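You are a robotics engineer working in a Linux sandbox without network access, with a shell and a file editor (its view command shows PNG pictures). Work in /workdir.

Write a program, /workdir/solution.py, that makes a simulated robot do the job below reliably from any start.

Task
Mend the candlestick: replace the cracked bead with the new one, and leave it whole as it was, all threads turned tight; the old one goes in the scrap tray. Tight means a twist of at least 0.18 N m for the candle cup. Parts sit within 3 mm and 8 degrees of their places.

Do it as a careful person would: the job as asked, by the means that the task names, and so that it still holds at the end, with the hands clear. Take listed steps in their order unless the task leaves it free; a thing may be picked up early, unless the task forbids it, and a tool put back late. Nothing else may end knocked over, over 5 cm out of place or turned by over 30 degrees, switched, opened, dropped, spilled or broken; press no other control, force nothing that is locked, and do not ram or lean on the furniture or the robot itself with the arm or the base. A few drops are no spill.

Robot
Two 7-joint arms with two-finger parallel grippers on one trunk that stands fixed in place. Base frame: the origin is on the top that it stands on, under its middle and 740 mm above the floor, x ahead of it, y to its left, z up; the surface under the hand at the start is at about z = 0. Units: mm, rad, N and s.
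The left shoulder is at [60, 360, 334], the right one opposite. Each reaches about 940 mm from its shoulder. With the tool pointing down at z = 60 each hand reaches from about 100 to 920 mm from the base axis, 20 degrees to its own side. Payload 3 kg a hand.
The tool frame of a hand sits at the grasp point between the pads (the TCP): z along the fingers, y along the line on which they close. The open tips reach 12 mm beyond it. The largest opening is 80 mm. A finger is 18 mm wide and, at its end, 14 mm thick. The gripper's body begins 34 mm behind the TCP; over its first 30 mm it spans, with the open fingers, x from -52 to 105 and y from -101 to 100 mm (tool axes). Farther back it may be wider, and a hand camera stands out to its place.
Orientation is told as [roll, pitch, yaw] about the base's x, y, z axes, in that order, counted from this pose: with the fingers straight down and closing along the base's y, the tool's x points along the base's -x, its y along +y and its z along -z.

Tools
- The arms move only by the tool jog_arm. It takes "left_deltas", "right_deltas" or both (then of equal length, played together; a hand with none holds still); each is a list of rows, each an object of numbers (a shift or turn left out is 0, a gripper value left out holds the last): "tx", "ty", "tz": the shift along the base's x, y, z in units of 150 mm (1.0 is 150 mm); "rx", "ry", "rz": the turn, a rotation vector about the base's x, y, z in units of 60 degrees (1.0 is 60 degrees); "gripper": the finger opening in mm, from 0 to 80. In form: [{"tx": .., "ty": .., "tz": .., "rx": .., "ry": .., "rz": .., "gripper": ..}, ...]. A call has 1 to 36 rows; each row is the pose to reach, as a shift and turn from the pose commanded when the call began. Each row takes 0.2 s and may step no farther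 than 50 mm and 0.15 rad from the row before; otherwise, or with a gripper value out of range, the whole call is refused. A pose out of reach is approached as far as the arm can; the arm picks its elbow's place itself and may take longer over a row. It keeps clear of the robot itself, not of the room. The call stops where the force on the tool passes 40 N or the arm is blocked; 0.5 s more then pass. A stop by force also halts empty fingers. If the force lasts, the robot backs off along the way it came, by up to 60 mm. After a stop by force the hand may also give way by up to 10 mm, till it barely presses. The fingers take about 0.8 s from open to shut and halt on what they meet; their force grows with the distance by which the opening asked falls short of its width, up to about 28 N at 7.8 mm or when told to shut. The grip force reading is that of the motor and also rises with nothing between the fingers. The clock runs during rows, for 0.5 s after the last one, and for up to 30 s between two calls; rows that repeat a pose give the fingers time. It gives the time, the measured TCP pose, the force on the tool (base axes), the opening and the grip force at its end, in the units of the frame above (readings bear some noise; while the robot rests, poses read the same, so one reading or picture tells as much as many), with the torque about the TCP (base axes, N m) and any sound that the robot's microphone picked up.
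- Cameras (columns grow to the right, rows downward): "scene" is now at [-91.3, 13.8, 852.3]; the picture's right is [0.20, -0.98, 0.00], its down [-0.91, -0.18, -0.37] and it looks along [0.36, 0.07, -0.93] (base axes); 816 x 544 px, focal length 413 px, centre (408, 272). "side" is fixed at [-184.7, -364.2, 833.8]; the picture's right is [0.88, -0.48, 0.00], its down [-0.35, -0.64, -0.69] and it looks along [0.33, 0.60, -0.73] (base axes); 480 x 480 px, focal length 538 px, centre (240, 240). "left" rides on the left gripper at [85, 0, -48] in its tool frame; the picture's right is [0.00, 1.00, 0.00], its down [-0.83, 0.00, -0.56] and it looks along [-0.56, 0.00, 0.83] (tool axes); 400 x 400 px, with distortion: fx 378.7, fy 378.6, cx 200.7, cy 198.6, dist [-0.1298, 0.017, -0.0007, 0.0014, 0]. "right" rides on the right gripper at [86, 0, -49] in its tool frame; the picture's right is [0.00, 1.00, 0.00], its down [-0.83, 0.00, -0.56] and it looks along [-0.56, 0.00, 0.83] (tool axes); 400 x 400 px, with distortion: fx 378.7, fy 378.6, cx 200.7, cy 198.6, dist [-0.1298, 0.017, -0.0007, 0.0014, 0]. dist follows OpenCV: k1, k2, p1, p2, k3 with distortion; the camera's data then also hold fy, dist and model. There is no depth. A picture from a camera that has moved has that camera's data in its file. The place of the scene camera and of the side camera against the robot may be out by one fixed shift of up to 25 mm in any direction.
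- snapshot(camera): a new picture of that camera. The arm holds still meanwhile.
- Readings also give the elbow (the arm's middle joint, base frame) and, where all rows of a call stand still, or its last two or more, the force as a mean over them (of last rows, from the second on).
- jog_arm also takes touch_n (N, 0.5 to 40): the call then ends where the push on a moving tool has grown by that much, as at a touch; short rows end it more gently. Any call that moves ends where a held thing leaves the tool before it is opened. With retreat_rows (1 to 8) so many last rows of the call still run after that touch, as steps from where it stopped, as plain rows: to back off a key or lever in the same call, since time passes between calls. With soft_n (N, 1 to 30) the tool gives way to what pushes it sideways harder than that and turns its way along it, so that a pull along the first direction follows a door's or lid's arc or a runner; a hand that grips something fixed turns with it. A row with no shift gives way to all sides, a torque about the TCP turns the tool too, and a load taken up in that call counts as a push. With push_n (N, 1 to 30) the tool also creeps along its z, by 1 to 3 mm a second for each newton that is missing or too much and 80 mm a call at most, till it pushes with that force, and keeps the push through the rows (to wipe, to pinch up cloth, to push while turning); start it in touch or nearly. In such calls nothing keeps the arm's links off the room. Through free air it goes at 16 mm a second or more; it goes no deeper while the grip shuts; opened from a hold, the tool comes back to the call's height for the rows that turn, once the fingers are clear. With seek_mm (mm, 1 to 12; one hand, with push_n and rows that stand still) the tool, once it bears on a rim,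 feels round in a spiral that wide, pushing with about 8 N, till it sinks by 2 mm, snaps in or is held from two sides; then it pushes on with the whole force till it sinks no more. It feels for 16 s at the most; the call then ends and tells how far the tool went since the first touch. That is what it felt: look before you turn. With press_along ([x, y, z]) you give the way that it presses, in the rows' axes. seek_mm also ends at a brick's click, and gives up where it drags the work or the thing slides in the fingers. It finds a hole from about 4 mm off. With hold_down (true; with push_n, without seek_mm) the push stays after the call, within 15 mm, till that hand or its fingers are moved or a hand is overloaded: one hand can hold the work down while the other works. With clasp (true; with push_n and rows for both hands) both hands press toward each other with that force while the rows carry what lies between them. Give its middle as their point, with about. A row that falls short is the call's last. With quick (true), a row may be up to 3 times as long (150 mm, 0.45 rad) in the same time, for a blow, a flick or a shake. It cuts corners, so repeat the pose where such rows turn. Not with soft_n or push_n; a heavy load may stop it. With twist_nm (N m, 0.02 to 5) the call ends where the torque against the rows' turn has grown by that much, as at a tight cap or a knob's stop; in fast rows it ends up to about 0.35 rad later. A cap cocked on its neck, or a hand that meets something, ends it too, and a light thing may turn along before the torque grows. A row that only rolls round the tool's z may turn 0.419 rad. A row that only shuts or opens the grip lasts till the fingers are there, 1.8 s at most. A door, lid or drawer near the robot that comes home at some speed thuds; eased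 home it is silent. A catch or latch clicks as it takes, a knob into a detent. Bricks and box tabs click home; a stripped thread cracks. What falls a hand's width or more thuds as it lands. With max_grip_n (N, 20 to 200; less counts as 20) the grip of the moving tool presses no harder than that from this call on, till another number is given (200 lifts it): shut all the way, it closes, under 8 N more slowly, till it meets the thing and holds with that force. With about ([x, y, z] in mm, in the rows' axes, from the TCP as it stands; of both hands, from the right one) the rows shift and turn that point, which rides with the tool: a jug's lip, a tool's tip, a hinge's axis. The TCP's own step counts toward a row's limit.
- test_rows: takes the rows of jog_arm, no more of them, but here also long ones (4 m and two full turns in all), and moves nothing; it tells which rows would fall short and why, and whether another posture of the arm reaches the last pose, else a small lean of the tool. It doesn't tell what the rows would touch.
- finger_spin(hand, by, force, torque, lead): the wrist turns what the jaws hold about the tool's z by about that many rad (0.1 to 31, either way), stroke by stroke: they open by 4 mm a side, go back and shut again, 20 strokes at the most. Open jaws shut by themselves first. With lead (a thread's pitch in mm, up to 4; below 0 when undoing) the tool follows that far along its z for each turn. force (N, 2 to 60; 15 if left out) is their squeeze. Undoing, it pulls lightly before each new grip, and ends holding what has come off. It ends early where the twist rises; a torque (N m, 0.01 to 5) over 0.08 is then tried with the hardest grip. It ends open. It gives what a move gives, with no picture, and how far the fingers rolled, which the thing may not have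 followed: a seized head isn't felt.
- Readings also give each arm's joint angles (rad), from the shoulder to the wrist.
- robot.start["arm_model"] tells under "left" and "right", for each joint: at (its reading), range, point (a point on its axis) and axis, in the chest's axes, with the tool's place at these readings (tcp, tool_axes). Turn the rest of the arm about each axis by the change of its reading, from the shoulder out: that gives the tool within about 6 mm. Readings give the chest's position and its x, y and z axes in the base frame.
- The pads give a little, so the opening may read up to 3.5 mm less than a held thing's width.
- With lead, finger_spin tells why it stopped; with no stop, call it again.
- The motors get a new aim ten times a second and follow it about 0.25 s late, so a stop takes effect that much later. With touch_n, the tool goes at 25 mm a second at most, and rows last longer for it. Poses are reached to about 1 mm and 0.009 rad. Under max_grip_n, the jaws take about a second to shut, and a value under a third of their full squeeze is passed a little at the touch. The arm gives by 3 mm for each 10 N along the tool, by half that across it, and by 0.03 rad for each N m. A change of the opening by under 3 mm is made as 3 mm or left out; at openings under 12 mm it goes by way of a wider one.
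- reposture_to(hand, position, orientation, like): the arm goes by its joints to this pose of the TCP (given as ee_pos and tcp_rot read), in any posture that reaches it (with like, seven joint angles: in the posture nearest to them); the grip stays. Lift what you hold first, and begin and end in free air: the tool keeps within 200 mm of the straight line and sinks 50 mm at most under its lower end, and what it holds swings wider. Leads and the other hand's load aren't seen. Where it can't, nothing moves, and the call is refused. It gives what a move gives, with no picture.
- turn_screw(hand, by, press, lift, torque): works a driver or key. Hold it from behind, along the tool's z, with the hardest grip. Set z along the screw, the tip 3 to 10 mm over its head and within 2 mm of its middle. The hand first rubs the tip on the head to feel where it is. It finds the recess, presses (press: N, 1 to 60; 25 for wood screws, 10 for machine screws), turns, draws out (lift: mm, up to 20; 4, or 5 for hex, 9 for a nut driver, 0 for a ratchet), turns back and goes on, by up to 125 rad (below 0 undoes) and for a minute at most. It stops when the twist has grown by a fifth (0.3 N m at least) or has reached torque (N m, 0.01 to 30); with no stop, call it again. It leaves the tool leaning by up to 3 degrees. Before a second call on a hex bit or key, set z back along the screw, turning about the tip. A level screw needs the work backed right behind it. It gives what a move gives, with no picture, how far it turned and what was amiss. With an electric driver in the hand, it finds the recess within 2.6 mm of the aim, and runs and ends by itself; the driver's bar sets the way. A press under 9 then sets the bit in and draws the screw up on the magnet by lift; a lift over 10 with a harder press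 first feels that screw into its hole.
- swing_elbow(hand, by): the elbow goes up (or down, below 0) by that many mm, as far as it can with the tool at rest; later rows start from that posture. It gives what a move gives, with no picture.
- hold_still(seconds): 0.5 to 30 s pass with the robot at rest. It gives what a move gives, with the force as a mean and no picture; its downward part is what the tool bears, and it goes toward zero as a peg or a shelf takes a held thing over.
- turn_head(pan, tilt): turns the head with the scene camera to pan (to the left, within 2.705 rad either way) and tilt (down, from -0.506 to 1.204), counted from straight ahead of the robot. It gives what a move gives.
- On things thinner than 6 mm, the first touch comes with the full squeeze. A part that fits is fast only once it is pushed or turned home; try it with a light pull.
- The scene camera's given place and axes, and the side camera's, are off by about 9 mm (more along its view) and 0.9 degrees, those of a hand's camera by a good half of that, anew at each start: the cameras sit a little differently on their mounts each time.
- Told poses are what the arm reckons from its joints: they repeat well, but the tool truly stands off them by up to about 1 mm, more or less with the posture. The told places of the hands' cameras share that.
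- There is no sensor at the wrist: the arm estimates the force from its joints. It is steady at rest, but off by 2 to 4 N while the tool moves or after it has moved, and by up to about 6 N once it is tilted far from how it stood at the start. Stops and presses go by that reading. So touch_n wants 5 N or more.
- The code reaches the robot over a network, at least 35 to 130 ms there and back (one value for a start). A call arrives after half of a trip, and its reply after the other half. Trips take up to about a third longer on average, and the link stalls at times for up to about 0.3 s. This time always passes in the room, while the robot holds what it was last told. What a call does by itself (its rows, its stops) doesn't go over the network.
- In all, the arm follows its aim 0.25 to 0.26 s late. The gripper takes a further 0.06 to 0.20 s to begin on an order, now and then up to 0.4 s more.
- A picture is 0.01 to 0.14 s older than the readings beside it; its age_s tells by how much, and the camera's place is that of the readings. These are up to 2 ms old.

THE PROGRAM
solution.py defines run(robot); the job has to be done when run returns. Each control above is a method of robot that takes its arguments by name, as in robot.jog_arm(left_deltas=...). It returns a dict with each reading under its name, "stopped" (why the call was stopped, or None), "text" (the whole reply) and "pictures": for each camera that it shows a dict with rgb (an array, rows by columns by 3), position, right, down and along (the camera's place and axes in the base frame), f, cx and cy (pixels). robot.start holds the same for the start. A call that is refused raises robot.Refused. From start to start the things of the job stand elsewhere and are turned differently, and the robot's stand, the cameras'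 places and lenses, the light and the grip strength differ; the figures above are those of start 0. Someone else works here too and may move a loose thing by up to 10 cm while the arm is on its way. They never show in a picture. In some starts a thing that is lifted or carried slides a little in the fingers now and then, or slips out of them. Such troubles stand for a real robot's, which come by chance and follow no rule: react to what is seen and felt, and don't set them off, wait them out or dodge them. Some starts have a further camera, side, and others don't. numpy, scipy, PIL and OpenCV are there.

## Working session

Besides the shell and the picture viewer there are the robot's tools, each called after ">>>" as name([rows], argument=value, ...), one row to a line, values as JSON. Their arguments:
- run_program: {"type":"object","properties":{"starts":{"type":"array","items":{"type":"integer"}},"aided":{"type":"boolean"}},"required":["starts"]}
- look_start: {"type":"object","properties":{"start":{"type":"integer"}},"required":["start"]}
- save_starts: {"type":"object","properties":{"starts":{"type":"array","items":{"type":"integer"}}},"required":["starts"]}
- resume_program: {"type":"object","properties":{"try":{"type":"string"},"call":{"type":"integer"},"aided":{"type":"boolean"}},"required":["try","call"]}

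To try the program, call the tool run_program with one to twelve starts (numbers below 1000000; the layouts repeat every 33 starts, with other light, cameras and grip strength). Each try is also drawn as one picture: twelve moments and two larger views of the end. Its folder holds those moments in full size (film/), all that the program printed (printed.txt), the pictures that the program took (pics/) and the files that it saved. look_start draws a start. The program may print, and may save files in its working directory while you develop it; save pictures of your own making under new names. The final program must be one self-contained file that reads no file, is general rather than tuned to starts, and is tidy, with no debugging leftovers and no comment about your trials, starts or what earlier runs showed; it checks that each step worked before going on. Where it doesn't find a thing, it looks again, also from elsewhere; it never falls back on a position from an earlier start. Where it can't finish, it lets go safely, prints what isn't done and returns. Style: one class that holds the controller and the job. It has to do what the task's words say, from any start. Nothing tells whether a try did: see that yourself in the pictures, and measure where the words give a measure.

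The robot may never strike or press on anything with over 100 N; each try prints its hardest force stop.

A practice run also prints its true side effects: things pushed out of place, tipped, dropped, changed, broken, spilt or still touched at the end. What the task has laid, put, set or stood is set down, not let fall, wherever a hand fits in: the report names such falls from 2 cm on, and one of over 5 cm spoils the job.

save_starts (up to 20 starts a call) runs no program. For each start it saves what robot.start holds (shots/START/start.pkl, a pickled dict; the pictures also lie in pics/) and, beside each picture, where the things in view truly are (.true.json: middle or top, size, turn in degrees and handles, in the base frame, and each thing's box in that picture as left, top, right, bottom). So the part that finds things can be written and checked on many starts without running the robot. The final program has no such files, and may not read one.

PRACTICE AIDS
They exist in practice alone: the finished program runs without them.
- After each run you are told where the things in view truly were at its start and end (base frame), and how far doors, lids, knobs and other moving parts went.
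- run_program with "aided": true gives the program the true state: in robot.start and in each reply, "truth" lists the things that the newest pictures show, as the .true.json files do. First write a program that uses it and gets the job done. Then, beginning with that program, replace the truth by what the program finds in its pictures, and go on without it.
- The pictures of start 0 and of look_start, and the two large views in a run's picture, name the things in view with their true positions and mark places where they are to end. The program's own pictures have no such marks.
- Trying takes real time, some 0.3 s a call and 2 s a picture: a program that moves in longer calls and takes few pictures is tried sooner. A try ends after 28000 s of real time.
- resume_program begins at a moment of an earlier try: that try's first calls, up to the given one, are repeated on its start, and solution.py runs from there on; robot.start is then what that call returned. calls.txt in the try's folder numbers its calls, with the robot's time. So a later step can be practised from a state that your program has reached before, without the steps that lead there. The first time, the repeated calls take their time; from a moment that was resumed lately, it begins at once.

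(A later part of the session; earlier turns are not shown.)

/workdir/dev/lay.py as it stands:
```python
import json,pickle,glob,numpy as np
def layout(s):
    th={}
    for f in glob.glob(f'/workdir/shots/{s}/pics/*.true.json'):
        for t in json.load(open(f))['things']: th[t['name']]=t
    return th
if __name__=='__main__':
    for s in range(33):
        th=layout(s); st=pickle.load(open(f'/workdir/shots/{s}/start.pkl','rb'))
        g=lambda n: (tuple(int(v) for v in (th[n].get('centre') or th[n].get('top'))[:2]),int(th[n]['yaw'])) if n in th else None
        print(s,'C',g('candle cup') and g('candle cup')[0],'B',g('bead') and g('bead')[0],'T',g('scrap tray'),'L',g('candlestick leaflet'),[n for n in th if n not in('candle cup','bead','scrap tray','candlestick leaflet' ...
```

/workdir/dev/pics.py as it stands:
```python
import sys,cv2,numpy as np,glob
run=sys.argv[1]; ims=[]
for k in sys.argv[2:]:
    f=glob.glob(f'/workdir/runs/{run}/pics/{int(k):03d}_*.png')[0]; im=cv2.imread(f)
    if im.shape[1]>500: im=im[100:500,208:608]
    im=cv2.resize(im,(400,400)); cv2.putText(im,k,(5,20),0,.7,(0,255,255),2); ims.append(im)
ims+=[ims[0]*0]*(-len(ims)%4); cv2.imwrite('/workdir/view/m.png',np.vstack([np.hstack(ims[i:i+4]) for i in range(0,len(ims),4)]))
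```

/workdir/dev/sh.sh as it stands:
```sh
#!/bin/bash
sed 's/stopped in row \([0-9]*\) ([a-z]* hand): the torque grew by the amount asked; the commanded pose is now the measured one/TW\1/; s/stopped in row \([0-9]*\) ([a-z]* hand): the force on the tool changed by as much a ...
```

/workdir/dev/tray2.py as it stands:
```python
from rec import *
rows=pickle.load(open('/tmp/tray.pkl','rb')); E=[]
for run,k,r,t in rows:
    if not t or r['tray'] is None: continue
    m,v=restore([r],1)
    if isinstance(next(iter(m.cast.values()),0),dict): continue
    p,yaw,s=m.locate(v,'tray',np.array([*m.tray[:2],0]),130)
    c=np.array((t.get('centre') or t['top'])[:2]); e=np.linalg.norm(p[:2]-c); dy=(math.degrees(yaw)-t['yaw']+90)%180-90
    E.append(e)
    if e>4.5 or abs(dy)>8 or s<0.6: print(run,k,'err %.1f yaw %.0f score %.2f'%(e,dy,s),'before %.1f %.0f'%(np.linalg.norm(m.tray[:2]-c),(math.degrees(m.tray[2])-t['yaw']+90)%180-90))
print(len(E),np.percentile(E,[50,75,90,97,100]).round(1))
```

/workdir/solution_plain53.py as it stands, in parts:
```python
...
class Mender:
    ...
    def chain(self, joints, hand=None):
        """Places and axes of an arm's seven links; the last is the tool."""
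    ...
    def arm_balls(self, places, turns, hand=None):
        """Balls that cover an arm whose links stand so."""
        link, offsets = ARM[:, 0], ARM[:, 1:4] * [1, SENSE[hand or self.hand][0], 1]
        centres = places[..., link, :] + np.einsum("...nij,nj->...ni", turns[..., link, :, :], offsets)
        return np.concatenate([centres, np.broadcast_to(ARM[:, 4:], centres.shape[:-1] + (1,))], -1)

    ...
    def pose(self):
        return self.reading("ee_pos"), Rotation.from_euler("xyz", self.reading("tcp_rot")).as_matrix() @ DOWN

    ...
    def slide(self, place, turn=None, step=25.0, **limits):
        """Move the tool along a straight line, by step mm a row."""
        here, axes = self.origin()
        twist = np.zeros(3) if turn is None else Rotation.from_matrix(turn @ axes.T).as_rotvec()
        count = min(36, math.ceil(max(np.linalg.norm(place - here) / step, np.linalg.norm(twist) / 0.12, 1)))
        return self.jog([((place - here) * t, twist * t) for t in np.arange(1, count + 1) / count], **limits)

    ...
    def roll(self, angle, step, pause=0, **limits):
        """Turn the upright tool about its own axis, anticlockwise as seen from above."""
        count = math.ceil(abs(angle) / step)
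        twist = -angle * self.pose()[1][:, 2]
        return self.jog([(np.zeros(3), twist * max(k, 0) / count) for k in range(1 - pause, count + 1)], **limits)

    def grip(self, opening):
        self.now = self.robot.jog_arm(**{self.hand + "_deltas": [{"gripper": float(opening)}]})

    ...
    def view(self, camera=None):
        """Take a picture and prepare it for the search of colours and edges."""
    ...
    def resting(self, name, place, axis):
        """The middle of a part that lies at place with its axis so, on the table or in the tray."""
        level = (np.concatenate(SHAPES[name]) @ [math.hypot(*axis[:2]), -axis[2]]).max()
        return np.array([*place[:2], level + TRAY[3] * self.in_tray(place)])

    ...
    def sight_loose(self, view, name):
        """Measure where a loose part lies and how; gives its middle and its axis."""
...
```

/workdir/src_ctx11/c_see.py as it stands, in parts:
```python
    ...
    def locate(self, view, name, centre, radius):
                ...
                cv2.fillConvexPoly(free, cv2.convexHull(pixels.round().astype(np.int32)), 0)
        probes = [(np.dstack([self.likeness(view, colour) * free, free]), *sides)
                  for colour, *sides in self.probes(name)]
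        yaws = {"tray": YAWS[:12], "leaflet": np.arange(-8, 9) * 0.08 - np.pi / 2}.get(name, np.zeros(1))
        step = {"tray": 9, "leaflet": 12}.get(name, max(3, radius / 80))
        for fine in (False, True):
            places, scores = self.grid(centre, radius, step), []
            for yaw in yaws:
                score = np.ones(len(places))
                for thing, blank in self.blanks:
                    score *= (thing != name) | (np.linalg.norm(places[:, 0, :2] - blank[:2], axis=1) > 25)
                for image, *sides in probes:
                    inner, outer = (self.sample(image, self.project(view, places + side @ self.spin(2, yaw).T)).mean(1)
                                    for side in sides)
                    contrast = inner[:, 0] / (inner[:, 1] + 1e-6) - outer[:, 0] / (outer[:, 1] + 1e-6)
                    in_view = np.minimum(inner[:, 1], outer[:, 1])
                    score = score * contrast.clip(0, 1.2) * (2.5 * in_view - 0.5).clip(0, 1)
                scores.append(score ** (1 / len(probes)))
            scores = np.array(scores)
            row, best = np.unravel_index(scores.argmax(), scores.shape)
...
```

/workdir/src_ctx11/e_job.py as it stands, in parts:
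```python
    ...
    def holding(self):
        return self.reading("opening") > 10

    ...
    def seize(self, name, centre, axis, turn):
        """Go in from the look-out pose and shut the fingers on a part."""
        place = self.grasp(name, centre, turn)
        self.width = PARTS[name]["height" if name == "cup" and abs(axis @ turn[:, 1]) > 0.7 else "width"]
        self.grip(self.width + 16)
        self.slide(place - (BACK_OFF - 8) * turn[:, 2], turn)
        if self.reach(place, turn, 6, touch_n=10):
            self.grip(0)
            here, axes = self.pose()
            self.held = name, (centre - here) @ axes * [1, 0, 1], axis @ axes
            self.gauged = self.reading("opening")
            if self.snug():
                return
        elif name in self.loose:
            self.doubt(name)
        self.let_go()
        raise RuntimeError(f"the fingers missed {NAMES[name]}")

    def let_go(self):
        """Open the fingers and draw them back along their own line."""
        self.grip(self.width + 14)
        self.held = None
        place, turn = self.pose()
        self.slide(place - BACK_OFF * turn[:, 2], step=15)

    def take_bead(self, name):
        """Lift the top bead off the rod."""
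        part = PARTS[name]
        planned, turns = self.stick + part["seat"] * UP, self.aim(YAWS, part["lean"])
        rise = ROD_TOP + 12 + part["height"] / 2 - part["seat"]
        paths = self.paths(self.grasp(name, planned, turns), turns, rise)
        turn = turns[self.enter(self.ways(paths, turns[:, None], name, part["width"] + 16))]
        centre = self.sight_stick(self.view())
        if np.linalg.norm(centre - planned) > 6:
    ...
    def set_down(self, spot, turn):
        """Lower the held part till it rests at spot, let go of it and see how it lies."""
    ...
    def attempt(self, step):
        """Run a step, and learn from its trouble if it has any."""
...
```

>>> resume_program(try="053_start224", call=134)

```text
start 224: the program ran to its end; ended at 247 s after 0 calls; force stops 0; side effects: none; picture: runs/065_start224/film.png
truly, at the start (base frame, mm): candlestick foot middle [266.0, 6.0, 81.0], turned -63.0 degrees; large bead middle [266.0, 6.0, 51.0], turned -63.0 degrees; bead middle [133.0, -25.0, 18.0], turned 178.0 degrees; flat bead middle [266.0, 6.0, 117.0], turned -63.0 degrees; small bead middle [266.0, 6.0, 140.0], turned -63.0 degrees; candle cup middle [266.0, 6.0, 173.0], turned -63.0 degrees; cracked bead middle [266.0, 6.0, 90.0], turned -63.0 degrees; scrap tray top [74.0, -167.0, 4.0], turned -69.0 degrees; candlestick leaflet middle [481.0, 13.0, 133.0], turned -87.0 degrees
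truly, at the end (base frame, mm): candlestick foot middle [266.0, 5.0, 81.0], turned -62.0 degrees; large bead middle [266.0, 5.0, 51.0], turned -61.0 degrees; bead middle [133.0, -25.0, 18.0], turned 178.0 degrees; flat bead middle [266.0, 5.0, 118.0], turned -61.0 degrees; small bead middle [178.0, 123.0, 13.0], turned 89.0 degrees; candle cup middle [240.0, -120.0, 20.0], turned 62.0 degrees; cracked bead middle [266.0, 5.0, 90.0], turned -61.0 degrees; scrap tray top [74.0, -167.0, 4.0], turned -69.0 degrees; candlestick leaflet middle [481.0, 13.0, 133.0], turned -87.0 degrees; scrap tray middle [74.0, -167.0, 12.0], turned -69.0 degrees
None []
```

```bash
cd /workdir; python3 - <<'E'
import sys; sys.path.insert(0,'dev')
p='src/c_see.py'; s=open(p).read()
old="""                score = np.ones(len(places))
"""
new="""                score = np.ones(len(places))
                if name == "tray" and self.tray is not None:
                    score -= 0.3 * math.sin(yaw - self.tray[2]) ** 2
"""
assert old in s; open(p,'w').write(s.replace(old,new))
E
cd dev; python3 tray2.py; cd ..; python3 dev/pics.py 053_start224 124 133 138 144 147 157 163 168
```

```text
035_start39 29 err 6.9 yaw 1 score 0.88 before 2.4 5
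035_start52 37 err 14.4 yaw -1 score 0.45 before 25.7 -1
044_start148 27 err 4.9 yaw 0 score 0.85 before 13.1 2
046_start174 27 err 4.0 yaw 10 score 0.82 before 4.3 2
059_start224 26 err 4.8 yaw -1 score 0.92 before 4.3 -1
059_start224 27 err 5.5 yaw 1 score 0.92 before 4.8 -1
059_start224 28 err 18.6 yaw -89 score 0.69 before 16.9 87
137 [ 1.8  2.6  3.4  4.9 18.6]
```

View /workdir/view/m.png

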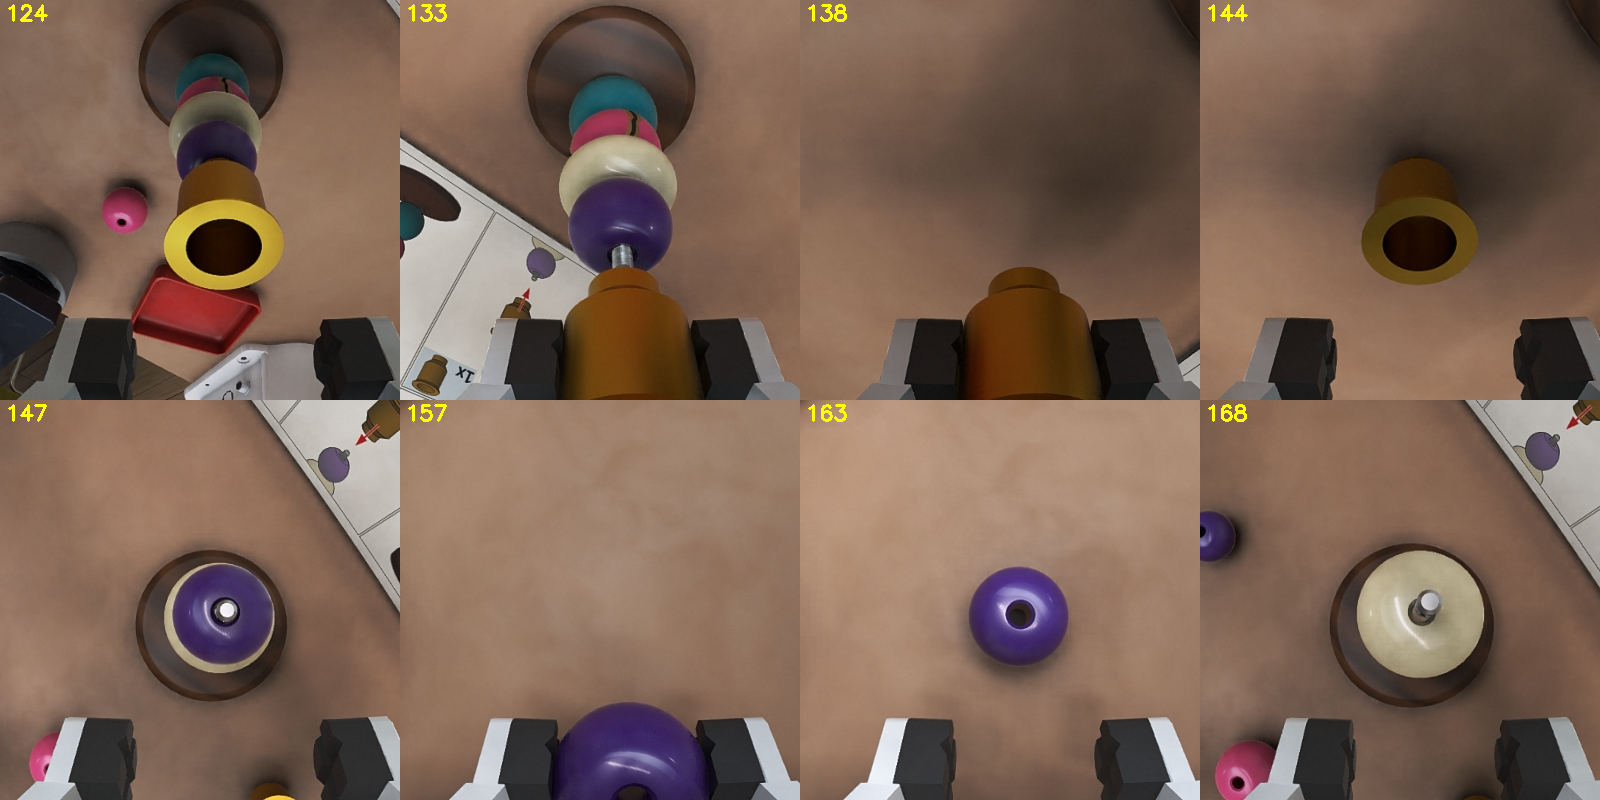

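>>> resume_program(try="053_start224", call=150)

```text
start 224: the program ran to its end; ended at 271 s after 0 calls; force stops 0; side effects: none; picture: runs/066_start224/film.png
truly, at the start (base frame, mm): candlestick foot middle [266.0, 6.0, 81.0], turned -63.0 degrees; large bead middle [266.0, 6.0, 51.0], turned -63.0 degrees; bead middle [133.0, -25.0, 18.0], turned 178.0 degrees; flat bead middle [266.0, 6.0, 117.0], turned -63.0 degrees; small bead middle [266.0, 6.0, 140.0], turned -63.0 degrees; candle cup middle [266.0, 6.0, 173.0], turned -63.0 degrees; cracked bead middle [266.0, 6.0, 90.0], turned -63.0 degrees; scrap tray top [74.0, -167.0, 4.0], turned -69.0 degrees; candlestick leaflet middle [481.0, 13.0, 133.0], turned -87.0 degrees
truly, at the end (base frame, mm): candlestick foot middle [266.0, 5.0, 81.0], turned -62.0 degrees; large bead middle [266.0, 5.0, 51.0], turned -61.0 degrees; bead middle [133.0, -25.0, 18.0], turned 178.0 degrees; flat bead middle [270.0, 211.0, 10.0], turned -61.0 degrees; small bead middle [178.0, 123.0, 13.0], turned 89.0 degrees; candle cup middle [240.0, -120.0, 20.0], turned 62.0 degrees; cracked bead middle [266.0, 5.0, 90.0], turned -61.0 degrees; scrap tray top [74.0, -167.0, 4.0], turned -69.0 degrees; candlestick leaflet middle [481.0, 13.0, 133.0], turned -87.0 degrees; scrap tray middle [74.0, -167.0, 12.0], turned -69.0 degrees
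None []
```

>>> resume_program(try="053_start224", call=160)

```text
start 224: the program ran to its end; ended at 285 s after 0 calls; force stops 0; side effects: cs cracked is still touched; picture: runs/067_start224/film.png
truly, at the start (base frame, mm): candlestick foot middle [266.0, 6.0, 81.0], turned -63.0 degrees; large bead middle [266.0, 6.0, 51.0], turned -63.0 degrees; bead middle [133.0, -25.0, 18.0], turned 178.0 degrees; flat bead middle [266.0, 6.0, 117.0], turned -63.0 degrees; small bead middle [266.0, 6.0, 140.0], turned -63.0 degrees; candle cup middle [266.0, 6.0, 173.0], turned -63.0 degrees; cracked bead middle [266.0, 6.0, 90.0], turned -63.0 degrees; scrap tray top [74.0, -167.0, 4.0], turned -69.0 degrees; candlestick leaflet middle [481.0, 13.0, 133.0], turned -87.0 degrees
truly, at the end (base frame, mm): candlestick foot middle [266.0, 5.0, 81.0], turned -62.0 degrees; large bead middle [266.0, 5.0, 51.0], turned -61.0 degrees; bead middle [133.0, -25.0, 18.0], turned 178.0 degrees; flat bead middle [270.0, 211.0, 10.0], turned -61.0 degrees; small bead middle [178.0, 123.0, 13.0], turned 89.0 degrees; candle cup middle [240.0, -120.0, 20.0], turned 62.0 degrees; scrap tray top [74.0, -167.0, 4.0], turned -69.0 degrees; candlestick leaflet middle [481.0, 13.0, 133.0], turned -87.0 degrees; scrap tray middle [74.0, -167.0, 12.0], turned -69.0 degrees
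None []
```

>>> resume_program(try="053_start224", call=174)

```text
start 224: the program ran to its end; ended at 310 s after 0 calls; force stops 0; side effects: cs cracked is still touched; picture: runs/068_start224/film.png
truly, at the start (base frame, mm): candlestick foot middle [266.0, 6.0, 81.0], turned -63.0 degrees; large bead middle [266.0, 6.0, 51.0], turned -63.0 degrees; bead middle [133.0, -25.0, 18.0], turned 178.0 degrees; flat bead middle [266.0, 6.0, 117.0], turned -63.0 degrees; small bead middle [266.0, 6.0, 140.0], turned -63.0 degrees; candle cup middle [266.0, 6.0, 173.0], turned -63.0 degrees; cracked bead middle [266.0, 6.0, 90.0], turned -63.0 degrees; scrap tray top [74.0, -167.0, 4.0], turned -69.0 degrees; candlestick leaflet middle [481.0, 13.0, 133.0], turned -87.0 degrees
truly, at the end (base frame, mm): candlestick foot middle [266.0, 5.0, 81.0], turned -62.0 degrees; large bead middle [266.0, 5.0, 51.0], turned -61.0 degrees; bead middle [133.0, -25.0, 18.0], turned 178.0 degrees; flat bead middle [270.0, 211.0, 10.0], turned -61.0 degrees; small bead middle [178.0, 123.0, 13.0], turned 89.0 degrees; candle cup middle [240.0, -120.0, 20.0], turned 62.0 degrees; cracked bead middle [110.0, -162.0, 69.0], turned 73.0 degrees; scrap tray top [74.0, -167.0, 4.0], turned -69.0 degrees; scrap tray middle [74.0, -167.0, 12.0], turned -69.0 degrees; candlestick leaflet middle [481.0, 13.0, 133.0], turned -87.0 degrees
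None []
```

```bash
cd /workdir; cat > solution.py <<'E'
def run(robot):
    print(robot.start.get("stopped"), robot.start["text"][640:1800])
E
ls runs/063_start224 runs/063_start224/film; sed -n '172,178p' runs/053_start224/calls.txt
```

```text
runs/063_start224:
calls.txt
film
film.png
printed.txt
solution.py

runs/063_start224/film:
00_0s.png
01_19s.png
02_43s.png
03_74s.png
04_92s.png
05_112s.png
06_132s.png
07_157s.png
08_188s.png
09_238s.png
10_279s.png
11_312s.png
172 309.6 s snapshot
173 310.8 s reposture_to
174 310.8 s snapshot
175 312.5 s jog_arm
176 314.8 s reposture_to
177 317.9 s reposture_to
178 320.1 s reposture_to
```

>>> resume_program(try="053_start224", call=175)

```text
start 224: the program ran to its end; ended at 312 s after 0 calls; force stops 0; side effects: cs cracked is still touched; picture: runs/069_start224/film.png
truly, at the start (base frame, mm): candlestick foot middle [266.0, 6.0, 81.0], turned -63.0 degrees; large bead middle [266.0, 6.0, 51.0], turned -63.0 degrees; bead middle [133.0, -25.0, 18.0], turned 178.0 degrees; flat bead middle [266.0, 6.0, 117.0], turned -63.0 degrees; small bead middle [266.0, 6.0, 140.0], turned -63.0 degrees; candle cup middle [266.0, 6.0, 173.0], turned -63.0 degrees; cracked bead middle [266.0, 6.0, 90.0], turned -63.0 degrees; scrap tray top [74.0, -167.0, 4.0], turned -69.0 degrees; candlestick leaflet middle [481.0, 13.0, 133.0], turned -87.0 degrees
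truly, at the end (base frame, mm): candlestick foot middle [267.0, 4.0, 81.0], turned -62.0 degrees; large bead middle [267.0, 4.0, 51.0], turned -62.0 degrees; bead middle [133.0, -25.0, 18.0], turned 178.0 degrees; flat bead middle [271.0, 206.0, 10.0], turned -61.0 degrees; small bead middle [179.0, 121.0, 13.0], turned 90.0 degrees; candle cup middle [241.0, -121.0, 20.0], turned 62.0 degrees; cracked bead middle [112.0, -160.0, 96.0], turned 73.0 degrees; scrap tray top [74.0, -167.0, 4.0], turned -69.0 degrees; scrap tray middle [74.0, -167.0, 12.0], turned -69.0 degrees; candlestick leaflet middle [481.0, 13.0, 133.0], turned -87.0 degrees
None [5.76, -1.222]
chest position: [-0.0, -0.1, 334.0]
chest axes: [[1.0, 0.0, 0.0], [0.0, 1.0, 0.0], [0.0, 0.0, 1.0]]
head pan, tilt: [-0.002, 1.199]
stops so far: 1, the hardest at 40 N
```

```bash
cd /workdir; python3 - <<'E'
import cv2,glob,numpy as np
a=cv2.imread('runs/068_start224/film.png')[600:]; b=cv2.imread('runs/069_start224/film.png')[600:]
cv2.imwrite('view/m.png',np.vstack([a,b]))
E
cd dev; python3 - <<'E'
from vload import *
m=new(0); m.hand='left'
for q in ([0.33,0.79,0.94,2.29,0.17,0.46,1.24],[0.26,0.742,1.023,2.313,0.164,0.504,1.29]):
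    p,t=m.chain(np.array(q)); print(p.round(0)); print(m.arm_balls(p,t)[12:].round(0).tolist())
E
wc -l /workdir/runs/053_start224/calls.txt
```

```text
[[  60.  360.  334.]
 [  60.  360.  334.]
 [  60.  360.  334.]
 [ 283.  213.  522.]
 [ 200.  -51.  244.]
 [ 200.  -51.  244.]
 [ 113. -160.   67.]]
[[282.0, 75.0, 431.0, 57.0], [242.0, 28.0, 409.0, 50.0], [200.0, -18.0, 394.0, 38.0], [178.0, -46.0, 365.0, 38.0], [163.0, -69.0, 336.0, 40.0], [149.0, -92.0, 294.0, 50.0], [181.0, -66.0, 262.0, 50.0], [200.0, -51.0, 244.0, 48.0], [221.0, -90.0, 234.0, 48.0], [262.0, -121.0, 250.0, 50.0], [230.0, -130.0, 210.0, 46.0], [199.0, -138.0, 172.0, 46.0], [180.0, -91.0, 165.0, 26.0], [173.0, -68.0, 163.0, 25.0], [188.0, -202.0, 140.0, 12.0], [195.0, -230.0, 140.0, 14.0]]
[[  60.  360.  334.]
 [  60.  360.  334.]
 [  60.  360.  334.]
 [ 279.  229.  538.]
 [ 200.  -49.  272.]
 [ 200.  -49.  272.]
 [ 111. -160.   98.]]
[[280.0, 86.0, 454.0, 57.0], [239.0, 39.0, 434.0, 50.0], [197.0, -8.0, 421.0, 38.0], [176.0, -38.0, 393.0, 38.0], [161.0, -62.0, 365.0, 40.0], [148.0, -87.0, 323.0, 50.0], [181.0, -63.0, 291.0, 50.0], [200.0, -49.0, 272.0, 48.0], [221.0, -89.0, 264.0, 48.0], [260.0, -121.0, 280.0, 50.0], [228.0, -130.0, 241.0, 46.0], [196.0, -138.0, 202.0, 46.0], [178.0, -91.0, 196.0, 26.0], [170.0, -68.0, 195.0, 25.0], [186.0, -202.0, 171.0, 12.0], [193.0, -229.0, 171.0, 14.0]]
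391 /workdir/runs/053_start224/calls.txt
```

View /workdir/view/m.png

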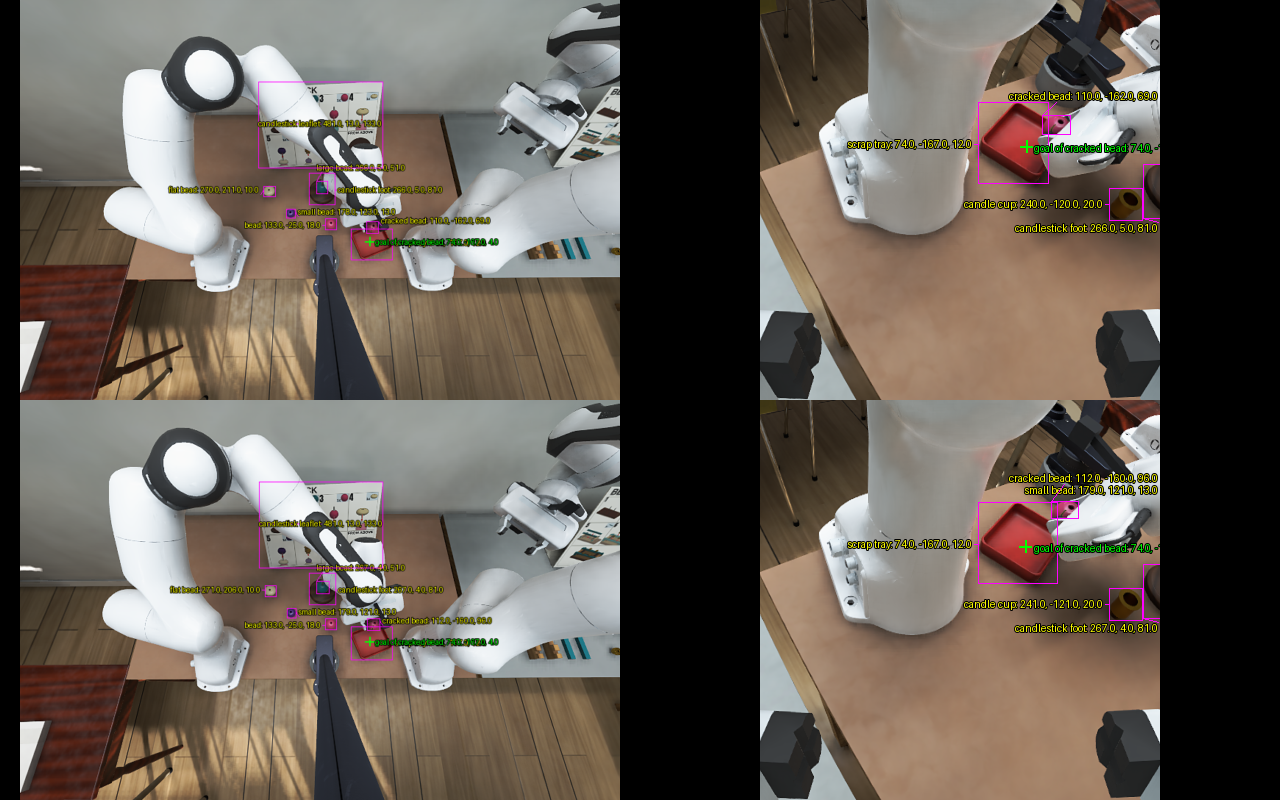

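```bash
cd /workdir; python3 - <<'E'
p='src/e_job.py'; s=open(p).read()
old="""        self.let_go()
        self.loose[name] = self.resting(name, spot, UP), UP
        self.sight_loose(self.view(), name)
"""
new="""        self.let_go()
        self.loose[name] = self.resting(name, spot, UP), UP
        if name == "cup":
            self.shed(place, turn)
        self.sight_loose(self.view(), name)

    def shed(self, place, turn):
        \"\"\"Feel whether the cup hangs on a finger by its rim, and if so twist it off against the table.\"\"\"
        for angle in (0.4, -0.4, 0.8):
            self.grip(0)
            caught = self.holding()
            self.grip(self.width + 26)
            if not caught:
                return
            self.slide(place, turn, 12, touch_n=8)
            self.roll(angle, 0.1, 2, push_n=8)
            self.slide(place - BACK_OFF * turn[:, 2], turn, 15)
"""
assert old in s; open(p,'w').write(s.replace(old,new))
E
cat exp/p12.py; cat > exp/p14.py <<'E'


def prepare(m):
    m.hand = "right"; m.commanded = m.pose()
    place, turn = m.pose()
    m.stack = ["large", "new", "flat", "small"]; m.scrapped = True; m.seat = 174.0; m.wound = 0.0
    m.held = "cup", np.array([0, 0, 10.0]), UP @ turn; m.width = 30
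    m.attempt(lambda: m.set_down(place * [1, 1, 0], turn))
    survey = m.survey
    def again():
        survey(); m.lost = [n for n in m.lost if n != "new"]; m.loose.pop("new", None); m.lost.append("new")
    def search(name, old=m.search):
        if name == "new": m.lost.remove(name)
        else: old(name)
    m.survey, m.search = again, search
E
cat src/*.py dev/log.py exp/p14.py > solution.py
```

```text
def prepare(m):
    m.stack = list(MENDED[:4]); m.scrapped = True; m.seat = 173.0; m.wound = 0.0
    survey = m.survey
    def again():
        survey()
        m.lost = [n for n in m.lost if n != "new"] + ["cup"]
        m.loose.pop("new", None)
        m.loose["cracked"] = np.array([152.0, -183, 22]), UP
    m.survey = again
    calibrate = m.calibrate
    def cal():
        calibrate(); m.loose.pop("new", None)
    m.calibrate = cal
```

>>> resume_program(try="053_start221", call=257, aided=true)

```text
start 221: the program ran to its end; ended at 676 s after 152 calls; force stops 0; side effects: none; picture: runs/070_start221/film.png
truly, at the start (base frame, mm): candlestick foot middle [194.0, 147.0, 81.0], turned -162.0 degrees; large bead middle [194.0, 147.0, 51.0], turned -162.0 degrees; bead middle [166.0, -47.0, 18.0], turned 137.0 degrees; flat bead middle [194.0, 147.0, 117.0], turned -162.0 degrees; small bead middle [194.0, 147.0, 140.0], turned -162.0 degrees; candle cup middle [194.0, 147.0, 173.0], turned -162.0 degrees; cracked bead middle [194.0, 147.0, 90.0], turned -162.0 degrees; scrap tray top [101.0, -177.0, 4.0], turned -121.0 degrees; candlestick leaflet middle [426.0, 146.0, 133.0], turned -98.0 degrees
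truly, at the end (base frame, mm): candlestick foot middle [196.0, 150.0, 81.0], turned -168.0 degrees; large bead middle [196.0, 150.0, 51.0], turned -168.0 degrees; bead middle [196.0, 150.0, 90.0], turned 70.0 degrees; flat bead middle [196.0, 150.0, 117.0], turned -110.0 degrees; small bead middle [196.0, 150.0, 140.0], turned -171.0 degrees; candle cup middle [196.0, 150.0, 173.0], turned 86.0 degrees; cracked bead middle [103.0, -176.0, 22.0], turned 139.0 degrees; scrap tray top [101.0, -177.0, 4.0], turned -121.0 degrees
1 The candlestick is mended.
```

```bash
cd /workdir; dev/sh.sh 070_start221 230 | grep -v "^fit\|^route" | sed -n '1,14p'; dev/sh.sh 070_start221 200 | grep "^\[.*t=\|loose\|held" | head -30; ls runs/070_start221/pics | grep png | head -5
```

```text
[1] {'touch_n': 14} p[210.2,-0.2,39.8] yaw -0.52 F[2.2,0.7,2.6] M[0.07,0.22,0.41] op 29.4  None 
[2] {'touch_n': 10} p[210.5,0.2,33.1] yaw -0.52 F[1.9,-0.4,1.0] M[0.25,0.24,0.31] op 29.4  None 
[3] {'touch_n': 6} p[210.8,0.3,30.7] yaw -0.52 F[0.8,-0.3,2.8] M[0.18,-0.04,0.24] op 29.4 [1.216,0.312,-0.024,2.712,0.08,0.115,1.632] TOUCH3
[8] {'touch_n': 8} p[210.2,-0.4,30.5] yaw -0.53 F[1.7,-0.3,0.6] M[0.19,0.19,0.23] op 55.5 [1.216,0.312,-0.024,2.714,0.08,0.113,1.641] TOUCH6
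[9] {'push_n': 8} p[209.5,-0.2,29.0] yaw -0.12 F[0.6,-1.3,7.4] M[-0.08,0.24,0.16] op 55.6 [1.134,0.318,0.026,2.71,-0.066,0.115,1.347] None  foot [194,147,81] y-162 t0 cup [207,-11,21] y150 t10
[13] {'touch_n': 8} p[210.3,0.2,30.5] yaw -0.52 F[1.0,-0.2,0.6] M[0.16,0.3,0.25] op 55.5 [1.197,0.312,-0.014,2.712,0.028,0.117,1.676] TOUCH5
[14] {'push_n': 8} p[211.1,0.2,29.2] yaw -0.93 F[0.7,-2.3,7.4] M[-0.03,0.21,0.28] op 55.6 [1.267,0.319,-0.054,2.704,0.188,0.126,1.953] None  foot [194,147,81] y-162 t0 cup [202,-6,21] y103 t7
[18] {'touch_n': 8} p[209.9,0.4,30.5] yaw -0.52 F[1.1,-1.5,1.5] M[0.33,0.12,0.16] op 55.6 [1.262,0.314,-0.051,2.71,0.152,0.115,1.583] TOUCH5
[19] {'push_n': 8} p[210.7,0.9,25.5] yaw 0.28 F[1.4,-0.2,0.7] M[0.32,0.12,0.17] op 55.6 [1.094,0.333,0.049,2.705,-0.138,0.099,1.002] None  foot [194,147,81] y-162 t0 cup [207,-7,20] y156 t0
[21] picture 1 right
locate cup ([210.77,-16.8,20.0],0.00,0.88) true [207,-7,20] y156 t0
loose cup ([205.25,-7.64,20.0],[0.0,-0.0,1.0]) true [207,-7,20] y156 t0
[21] t=455 cpu=2 survey () right
[21] t=455 cpu=2 stand_by () right
loose cup ([205.25,-7.64,20.0],[0.0,-0.0,1.0]) true [207,-7,20] y156 t0
[21] t=455 cpu=2 survey () right
[21] t=455 cpu=2 stand_by () right
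[24] t=462 cpu=2 stand_by () left
[28] t=466 cpu=3 stand_by () left
[30] t=471 cpu=4 calibrate () right
[41] t=487 cpu=9 pick (cup) right
loose cup ([208.3,-6.58,20.0],[-0.0,-0.0,1.0]) true [207,-7,20] y156 t0
[50] t=505 cpu=10 thread () right
held True (cup,[0.42,-0.61,0.96],[0.0,0.0,-1.0]) world [225.35,154.61,191.75] tilt 0.2 true [224,155,192] y128 t0
[60] t=517 cpu=12 tighten () right
[71] t=536 cpu=13 tighten () right
[82] t=556 cpu=13 tighten () right
[93] t=576 cpu=14 tighten () right
[104] t=597 cpu=14 tighten () right
[115] t=617 cpu=15 tighten () right
[126] t=636 cpu=15 tighten () right
[136] t=652 cpu=16 tighten () right
[147] t=665 cpu=16 stand_by () right
299_right.png
322_right.png
329_scene.png
335_right.png
337_right.png
```

```bash
cd /workdir; sed -i 's/for angle in (0.4, -0.4, 0.8):/for angle in (0.8, -0.8) * 2:/' src/e_job.py; (cat src/*.py dev/log.py exp/p14.py; echo "    m.run = lambda: None") > solution.py
```

```text
(no output)
```

>>> resume_program(try="053_start221", call=257, aided=true)

```text
start 221: the program ran to its end; ended at 450 s after 18 calls; force stops 0; side effects: none; picture: runs/071_start221/film.png
truly, at the start (base frame, mm): candlestick foot middle [194.0, 147.0, 81.0], turned -162.0 degrees; large bead middle [194.0, 147.0, 51.0], turned -162.0 degrees; bead middle [166.0, -47.0, 18.0], turned 137.0 degrees; flat bead middle [194.0, 147.0, 117.0], turned -162.0 degrees; small bead middle [194.0, 147.0, 140.0], turned -162.0 degrees; candle cup middle [194.0, 147.0, 173.0], turned -162.0 degrees; cracked bead middle [194.0, 147.0, 90.0], turned -162.0 degrees; scrap tray top [101.0, -177.0, 4.0], turned -121.0 degrees; candlestick leaflet middle [426.0, 146.0, 133.0], turned -98.0 degrees
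truly, at the end (base frame, mm): candlestick foot middle [194.0, 147.0, 81.0], turned -162.0 degrees; large bead middle [194.0, 147.0, 51.0], turned -162.0 degrees; bead middle [194.0, 147.0, 90.0], turned 77.0 degrees; flat bead middle [194.0, 147.0, 118.0], turned -103.0 degrees; small bead middle [194.0, 147.0, 140.0], turned -164.0 degrees; candle cup middle [227.0, -9.0, 16.0], turned 138.0 degrees; cracked bead middle [103.0, -176.0, 22.0], turned 139.0 degrees; scrap tray top [101.0, -177.0, 4.0], turned -121.0 degrees; scrap tray middle [101.0, -177.0, 12.0], turned -121.0 degrees; candlestick leaflet middle [426.0, 146.0, 133.0], turned -98.0 degrees
```

```bash
cd /workdir; dev/sh.sh 071_start221 230 | grep -v "^fit\|^route" | sed -n '1,20p'; cd dev; timeout 560 python3 mock.py 2>&1 | tail -8
```

```text
[1] {'touch_n': 14} p[210.1,-0.2,40.8] yaw -0.52 F[1.9,0.2,2.5] M[0.23,0.25,0.29] op 29.4  None 
[2] {'touch_n': 10} p[210.5,0.8,32.6] yaw -0.52 F[1.8,-0.7,0.9] M[0.28,0.2,0.29] op 29.4  None 
[3] {'touch_n': 6} p[210.6,0.4,30.7] yaw -0.52 F[0.1,-0.4,1.8] M[0.05,-0.08,0.01] op 29.4 [1.216,0.312,-0.024,2.712,0.08,0.115,1.634] TOUCH3
[8] {'touch_n': 8} p[210.5,-0.8,30.3] yaw -0.53 F[1.4,-1.3,1.1] M[0.32,0.15,0.27] op 55.5 [1.216,0.312,-0.024,2.714,0.08,0.113,1.639] TOUCH6
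[9] {'push_n': 8} p[210.3,-0.7,25.2] yaw 0.28 F[2.8,0.5,1.1] M[0.04,0.24,0.23] op 55.5 [1.049,0.335,0.073,2.707,-0.213,0.098,1.052] None  foot [194,147,81] y-162 t0 cup [212,-8,22] y174 t25
[13] {'touch_n': 8} p[211.1,-0.1,29.9] yaw -0.52 F[1.6,0.2,2.2] M[0.19,0.18,0.15] op 55.5  None 
[14] {'push_n': 8} p[211.2,0.4,19.2] yaw -1.32 F[1.8,0.8,3.5] M[0.16,0.14,0.12] op 55.6 [1.447,0.37,-0.155,2.674,0.536,0.115,2.094] None  foot [194,147,81] y-162 t0 cup [225,-11,16] y134 t84
[18] picture 1 right
locate cup ([226.76,-6.13,20.0],0.00,0.90) true [227,-9,16] y138 t84
loose cup ([224.33,-10.21,15.79],[0.73,0.68,0.11]) true [227,-9,16] y138 t84
slide errors [[0.49,0.67,0.62],[0.61,1.15,1.01]]
END t 450.3 calls 18 pics 1 {'new': '[194,147,90] y77 t0','cracked': '[103,-176,22] y139 t0','flat': '[194,147,118] y-103 t0','small': '[194,147,140] y-164 t0','cup': '[227,-9,16] y138 t84','large': '[194,147,51] y-162 t0','stick'
25 OK [226. 109.] [ 89. -62.] r calls 297 path 42 flips 0 limit 0 tr 0 14s parks 3 [(300, 0), (360, -150), (240, -210), (199, -67)] 
26 OK [266.   6.] [133. -25.] r calls 297 path 40 flips 1 limit 1 tr 0 17s parks 3 [(180, 120), (300, 120), (240, -180), (74, -167)] 
27 OK [  18. -173.] [108. -75.] l calls 311 path 56 flips 0 limit 0 tr 0 13s parks 3 [(180, -180), (180, -90), (180, 180), (157, 52)] 
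28 OK [257.  18.] [  67. -121.] r calls 292 path 40 flips 0 limit 0 tr 0 15s parks 3 [(210, 150), (150, 30), (90, 150), (226, -152)] 
29 OK [127.  44.] [160. -84.] r calls 291 path 46 flips 0 limit 0 tr 0 16s parks 3 [(270, 30), (150, 150), (240, -180), (80, -191)] 
30 OK [195. 108.] [  11. -120.] r calls 305 path 53 flips 6 limit 0 tr 0 14s parks 3 [(270, 240), (420, 210), (420, 300), (197, -53)] 
31 OK [ 79. 165.] [210.  39.] r calls 319 path 63 flips 0 limit 0 tr 0 16s parks 3 [(210, 180), (210, 300), (270, -330), (176, -115)] 
32 OK [164. 113.] [212.  -8.] r calls 304 path 59 flips 0 limit 0 tr 0 15s parks 3 [(270, 240), (210, -150), (330, -120), (46, -164)] 
```

```bash
cd /workdir; cat src/*.py > solution.py; cp solution.py solution_plain72.py; awk 'length>120' solution.py | wc -l; python3 -c "import ast;ast.parse(open('solution.py').read())"; diff solution_plain53.py solution.py; (cd dev; nohup python3 mock.py > /tmp/mock.txt 2>&1 &)
```

```text
0
79c79
<     "cup": dict(radius=18, height=40, seat=173, width=30, hold=(0, 0, 6), lean=0.0, askew=0.06),
---
>     "cup": dict(radius=18, height=40, seat=173, width=30, hold=(0, 0, 1), lean=0.0, askew=0.06),
836a837,838
>                 if name == "tray" and self.tray is not None:
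>                     score -= 0.3 * math.sin(yaw - self.tray[2]) ** 2
1264a1267,1268
>         if name == "cup":
>             self.shed(place, turn)
1265a1270,1281
> 
>     def shed(self, place, turn):
>         """Feel whether the cup hangs on a finger by its rim, and if so twist it off against the table."""
>         for angle in (0.8, -0.8) * 2:
>             self.grip(0)
>             caught = self.holding()
>             self.grip(self.width + 26)
>             if not caught:
>                 return
>             self.slide(place, turn, 12, touch_n=8)
>             self.roll(angle, 0.1, 2, push_n=8)
>             self.slide(place - BACK_OFF * turn[:, 2], turn, 15)
```

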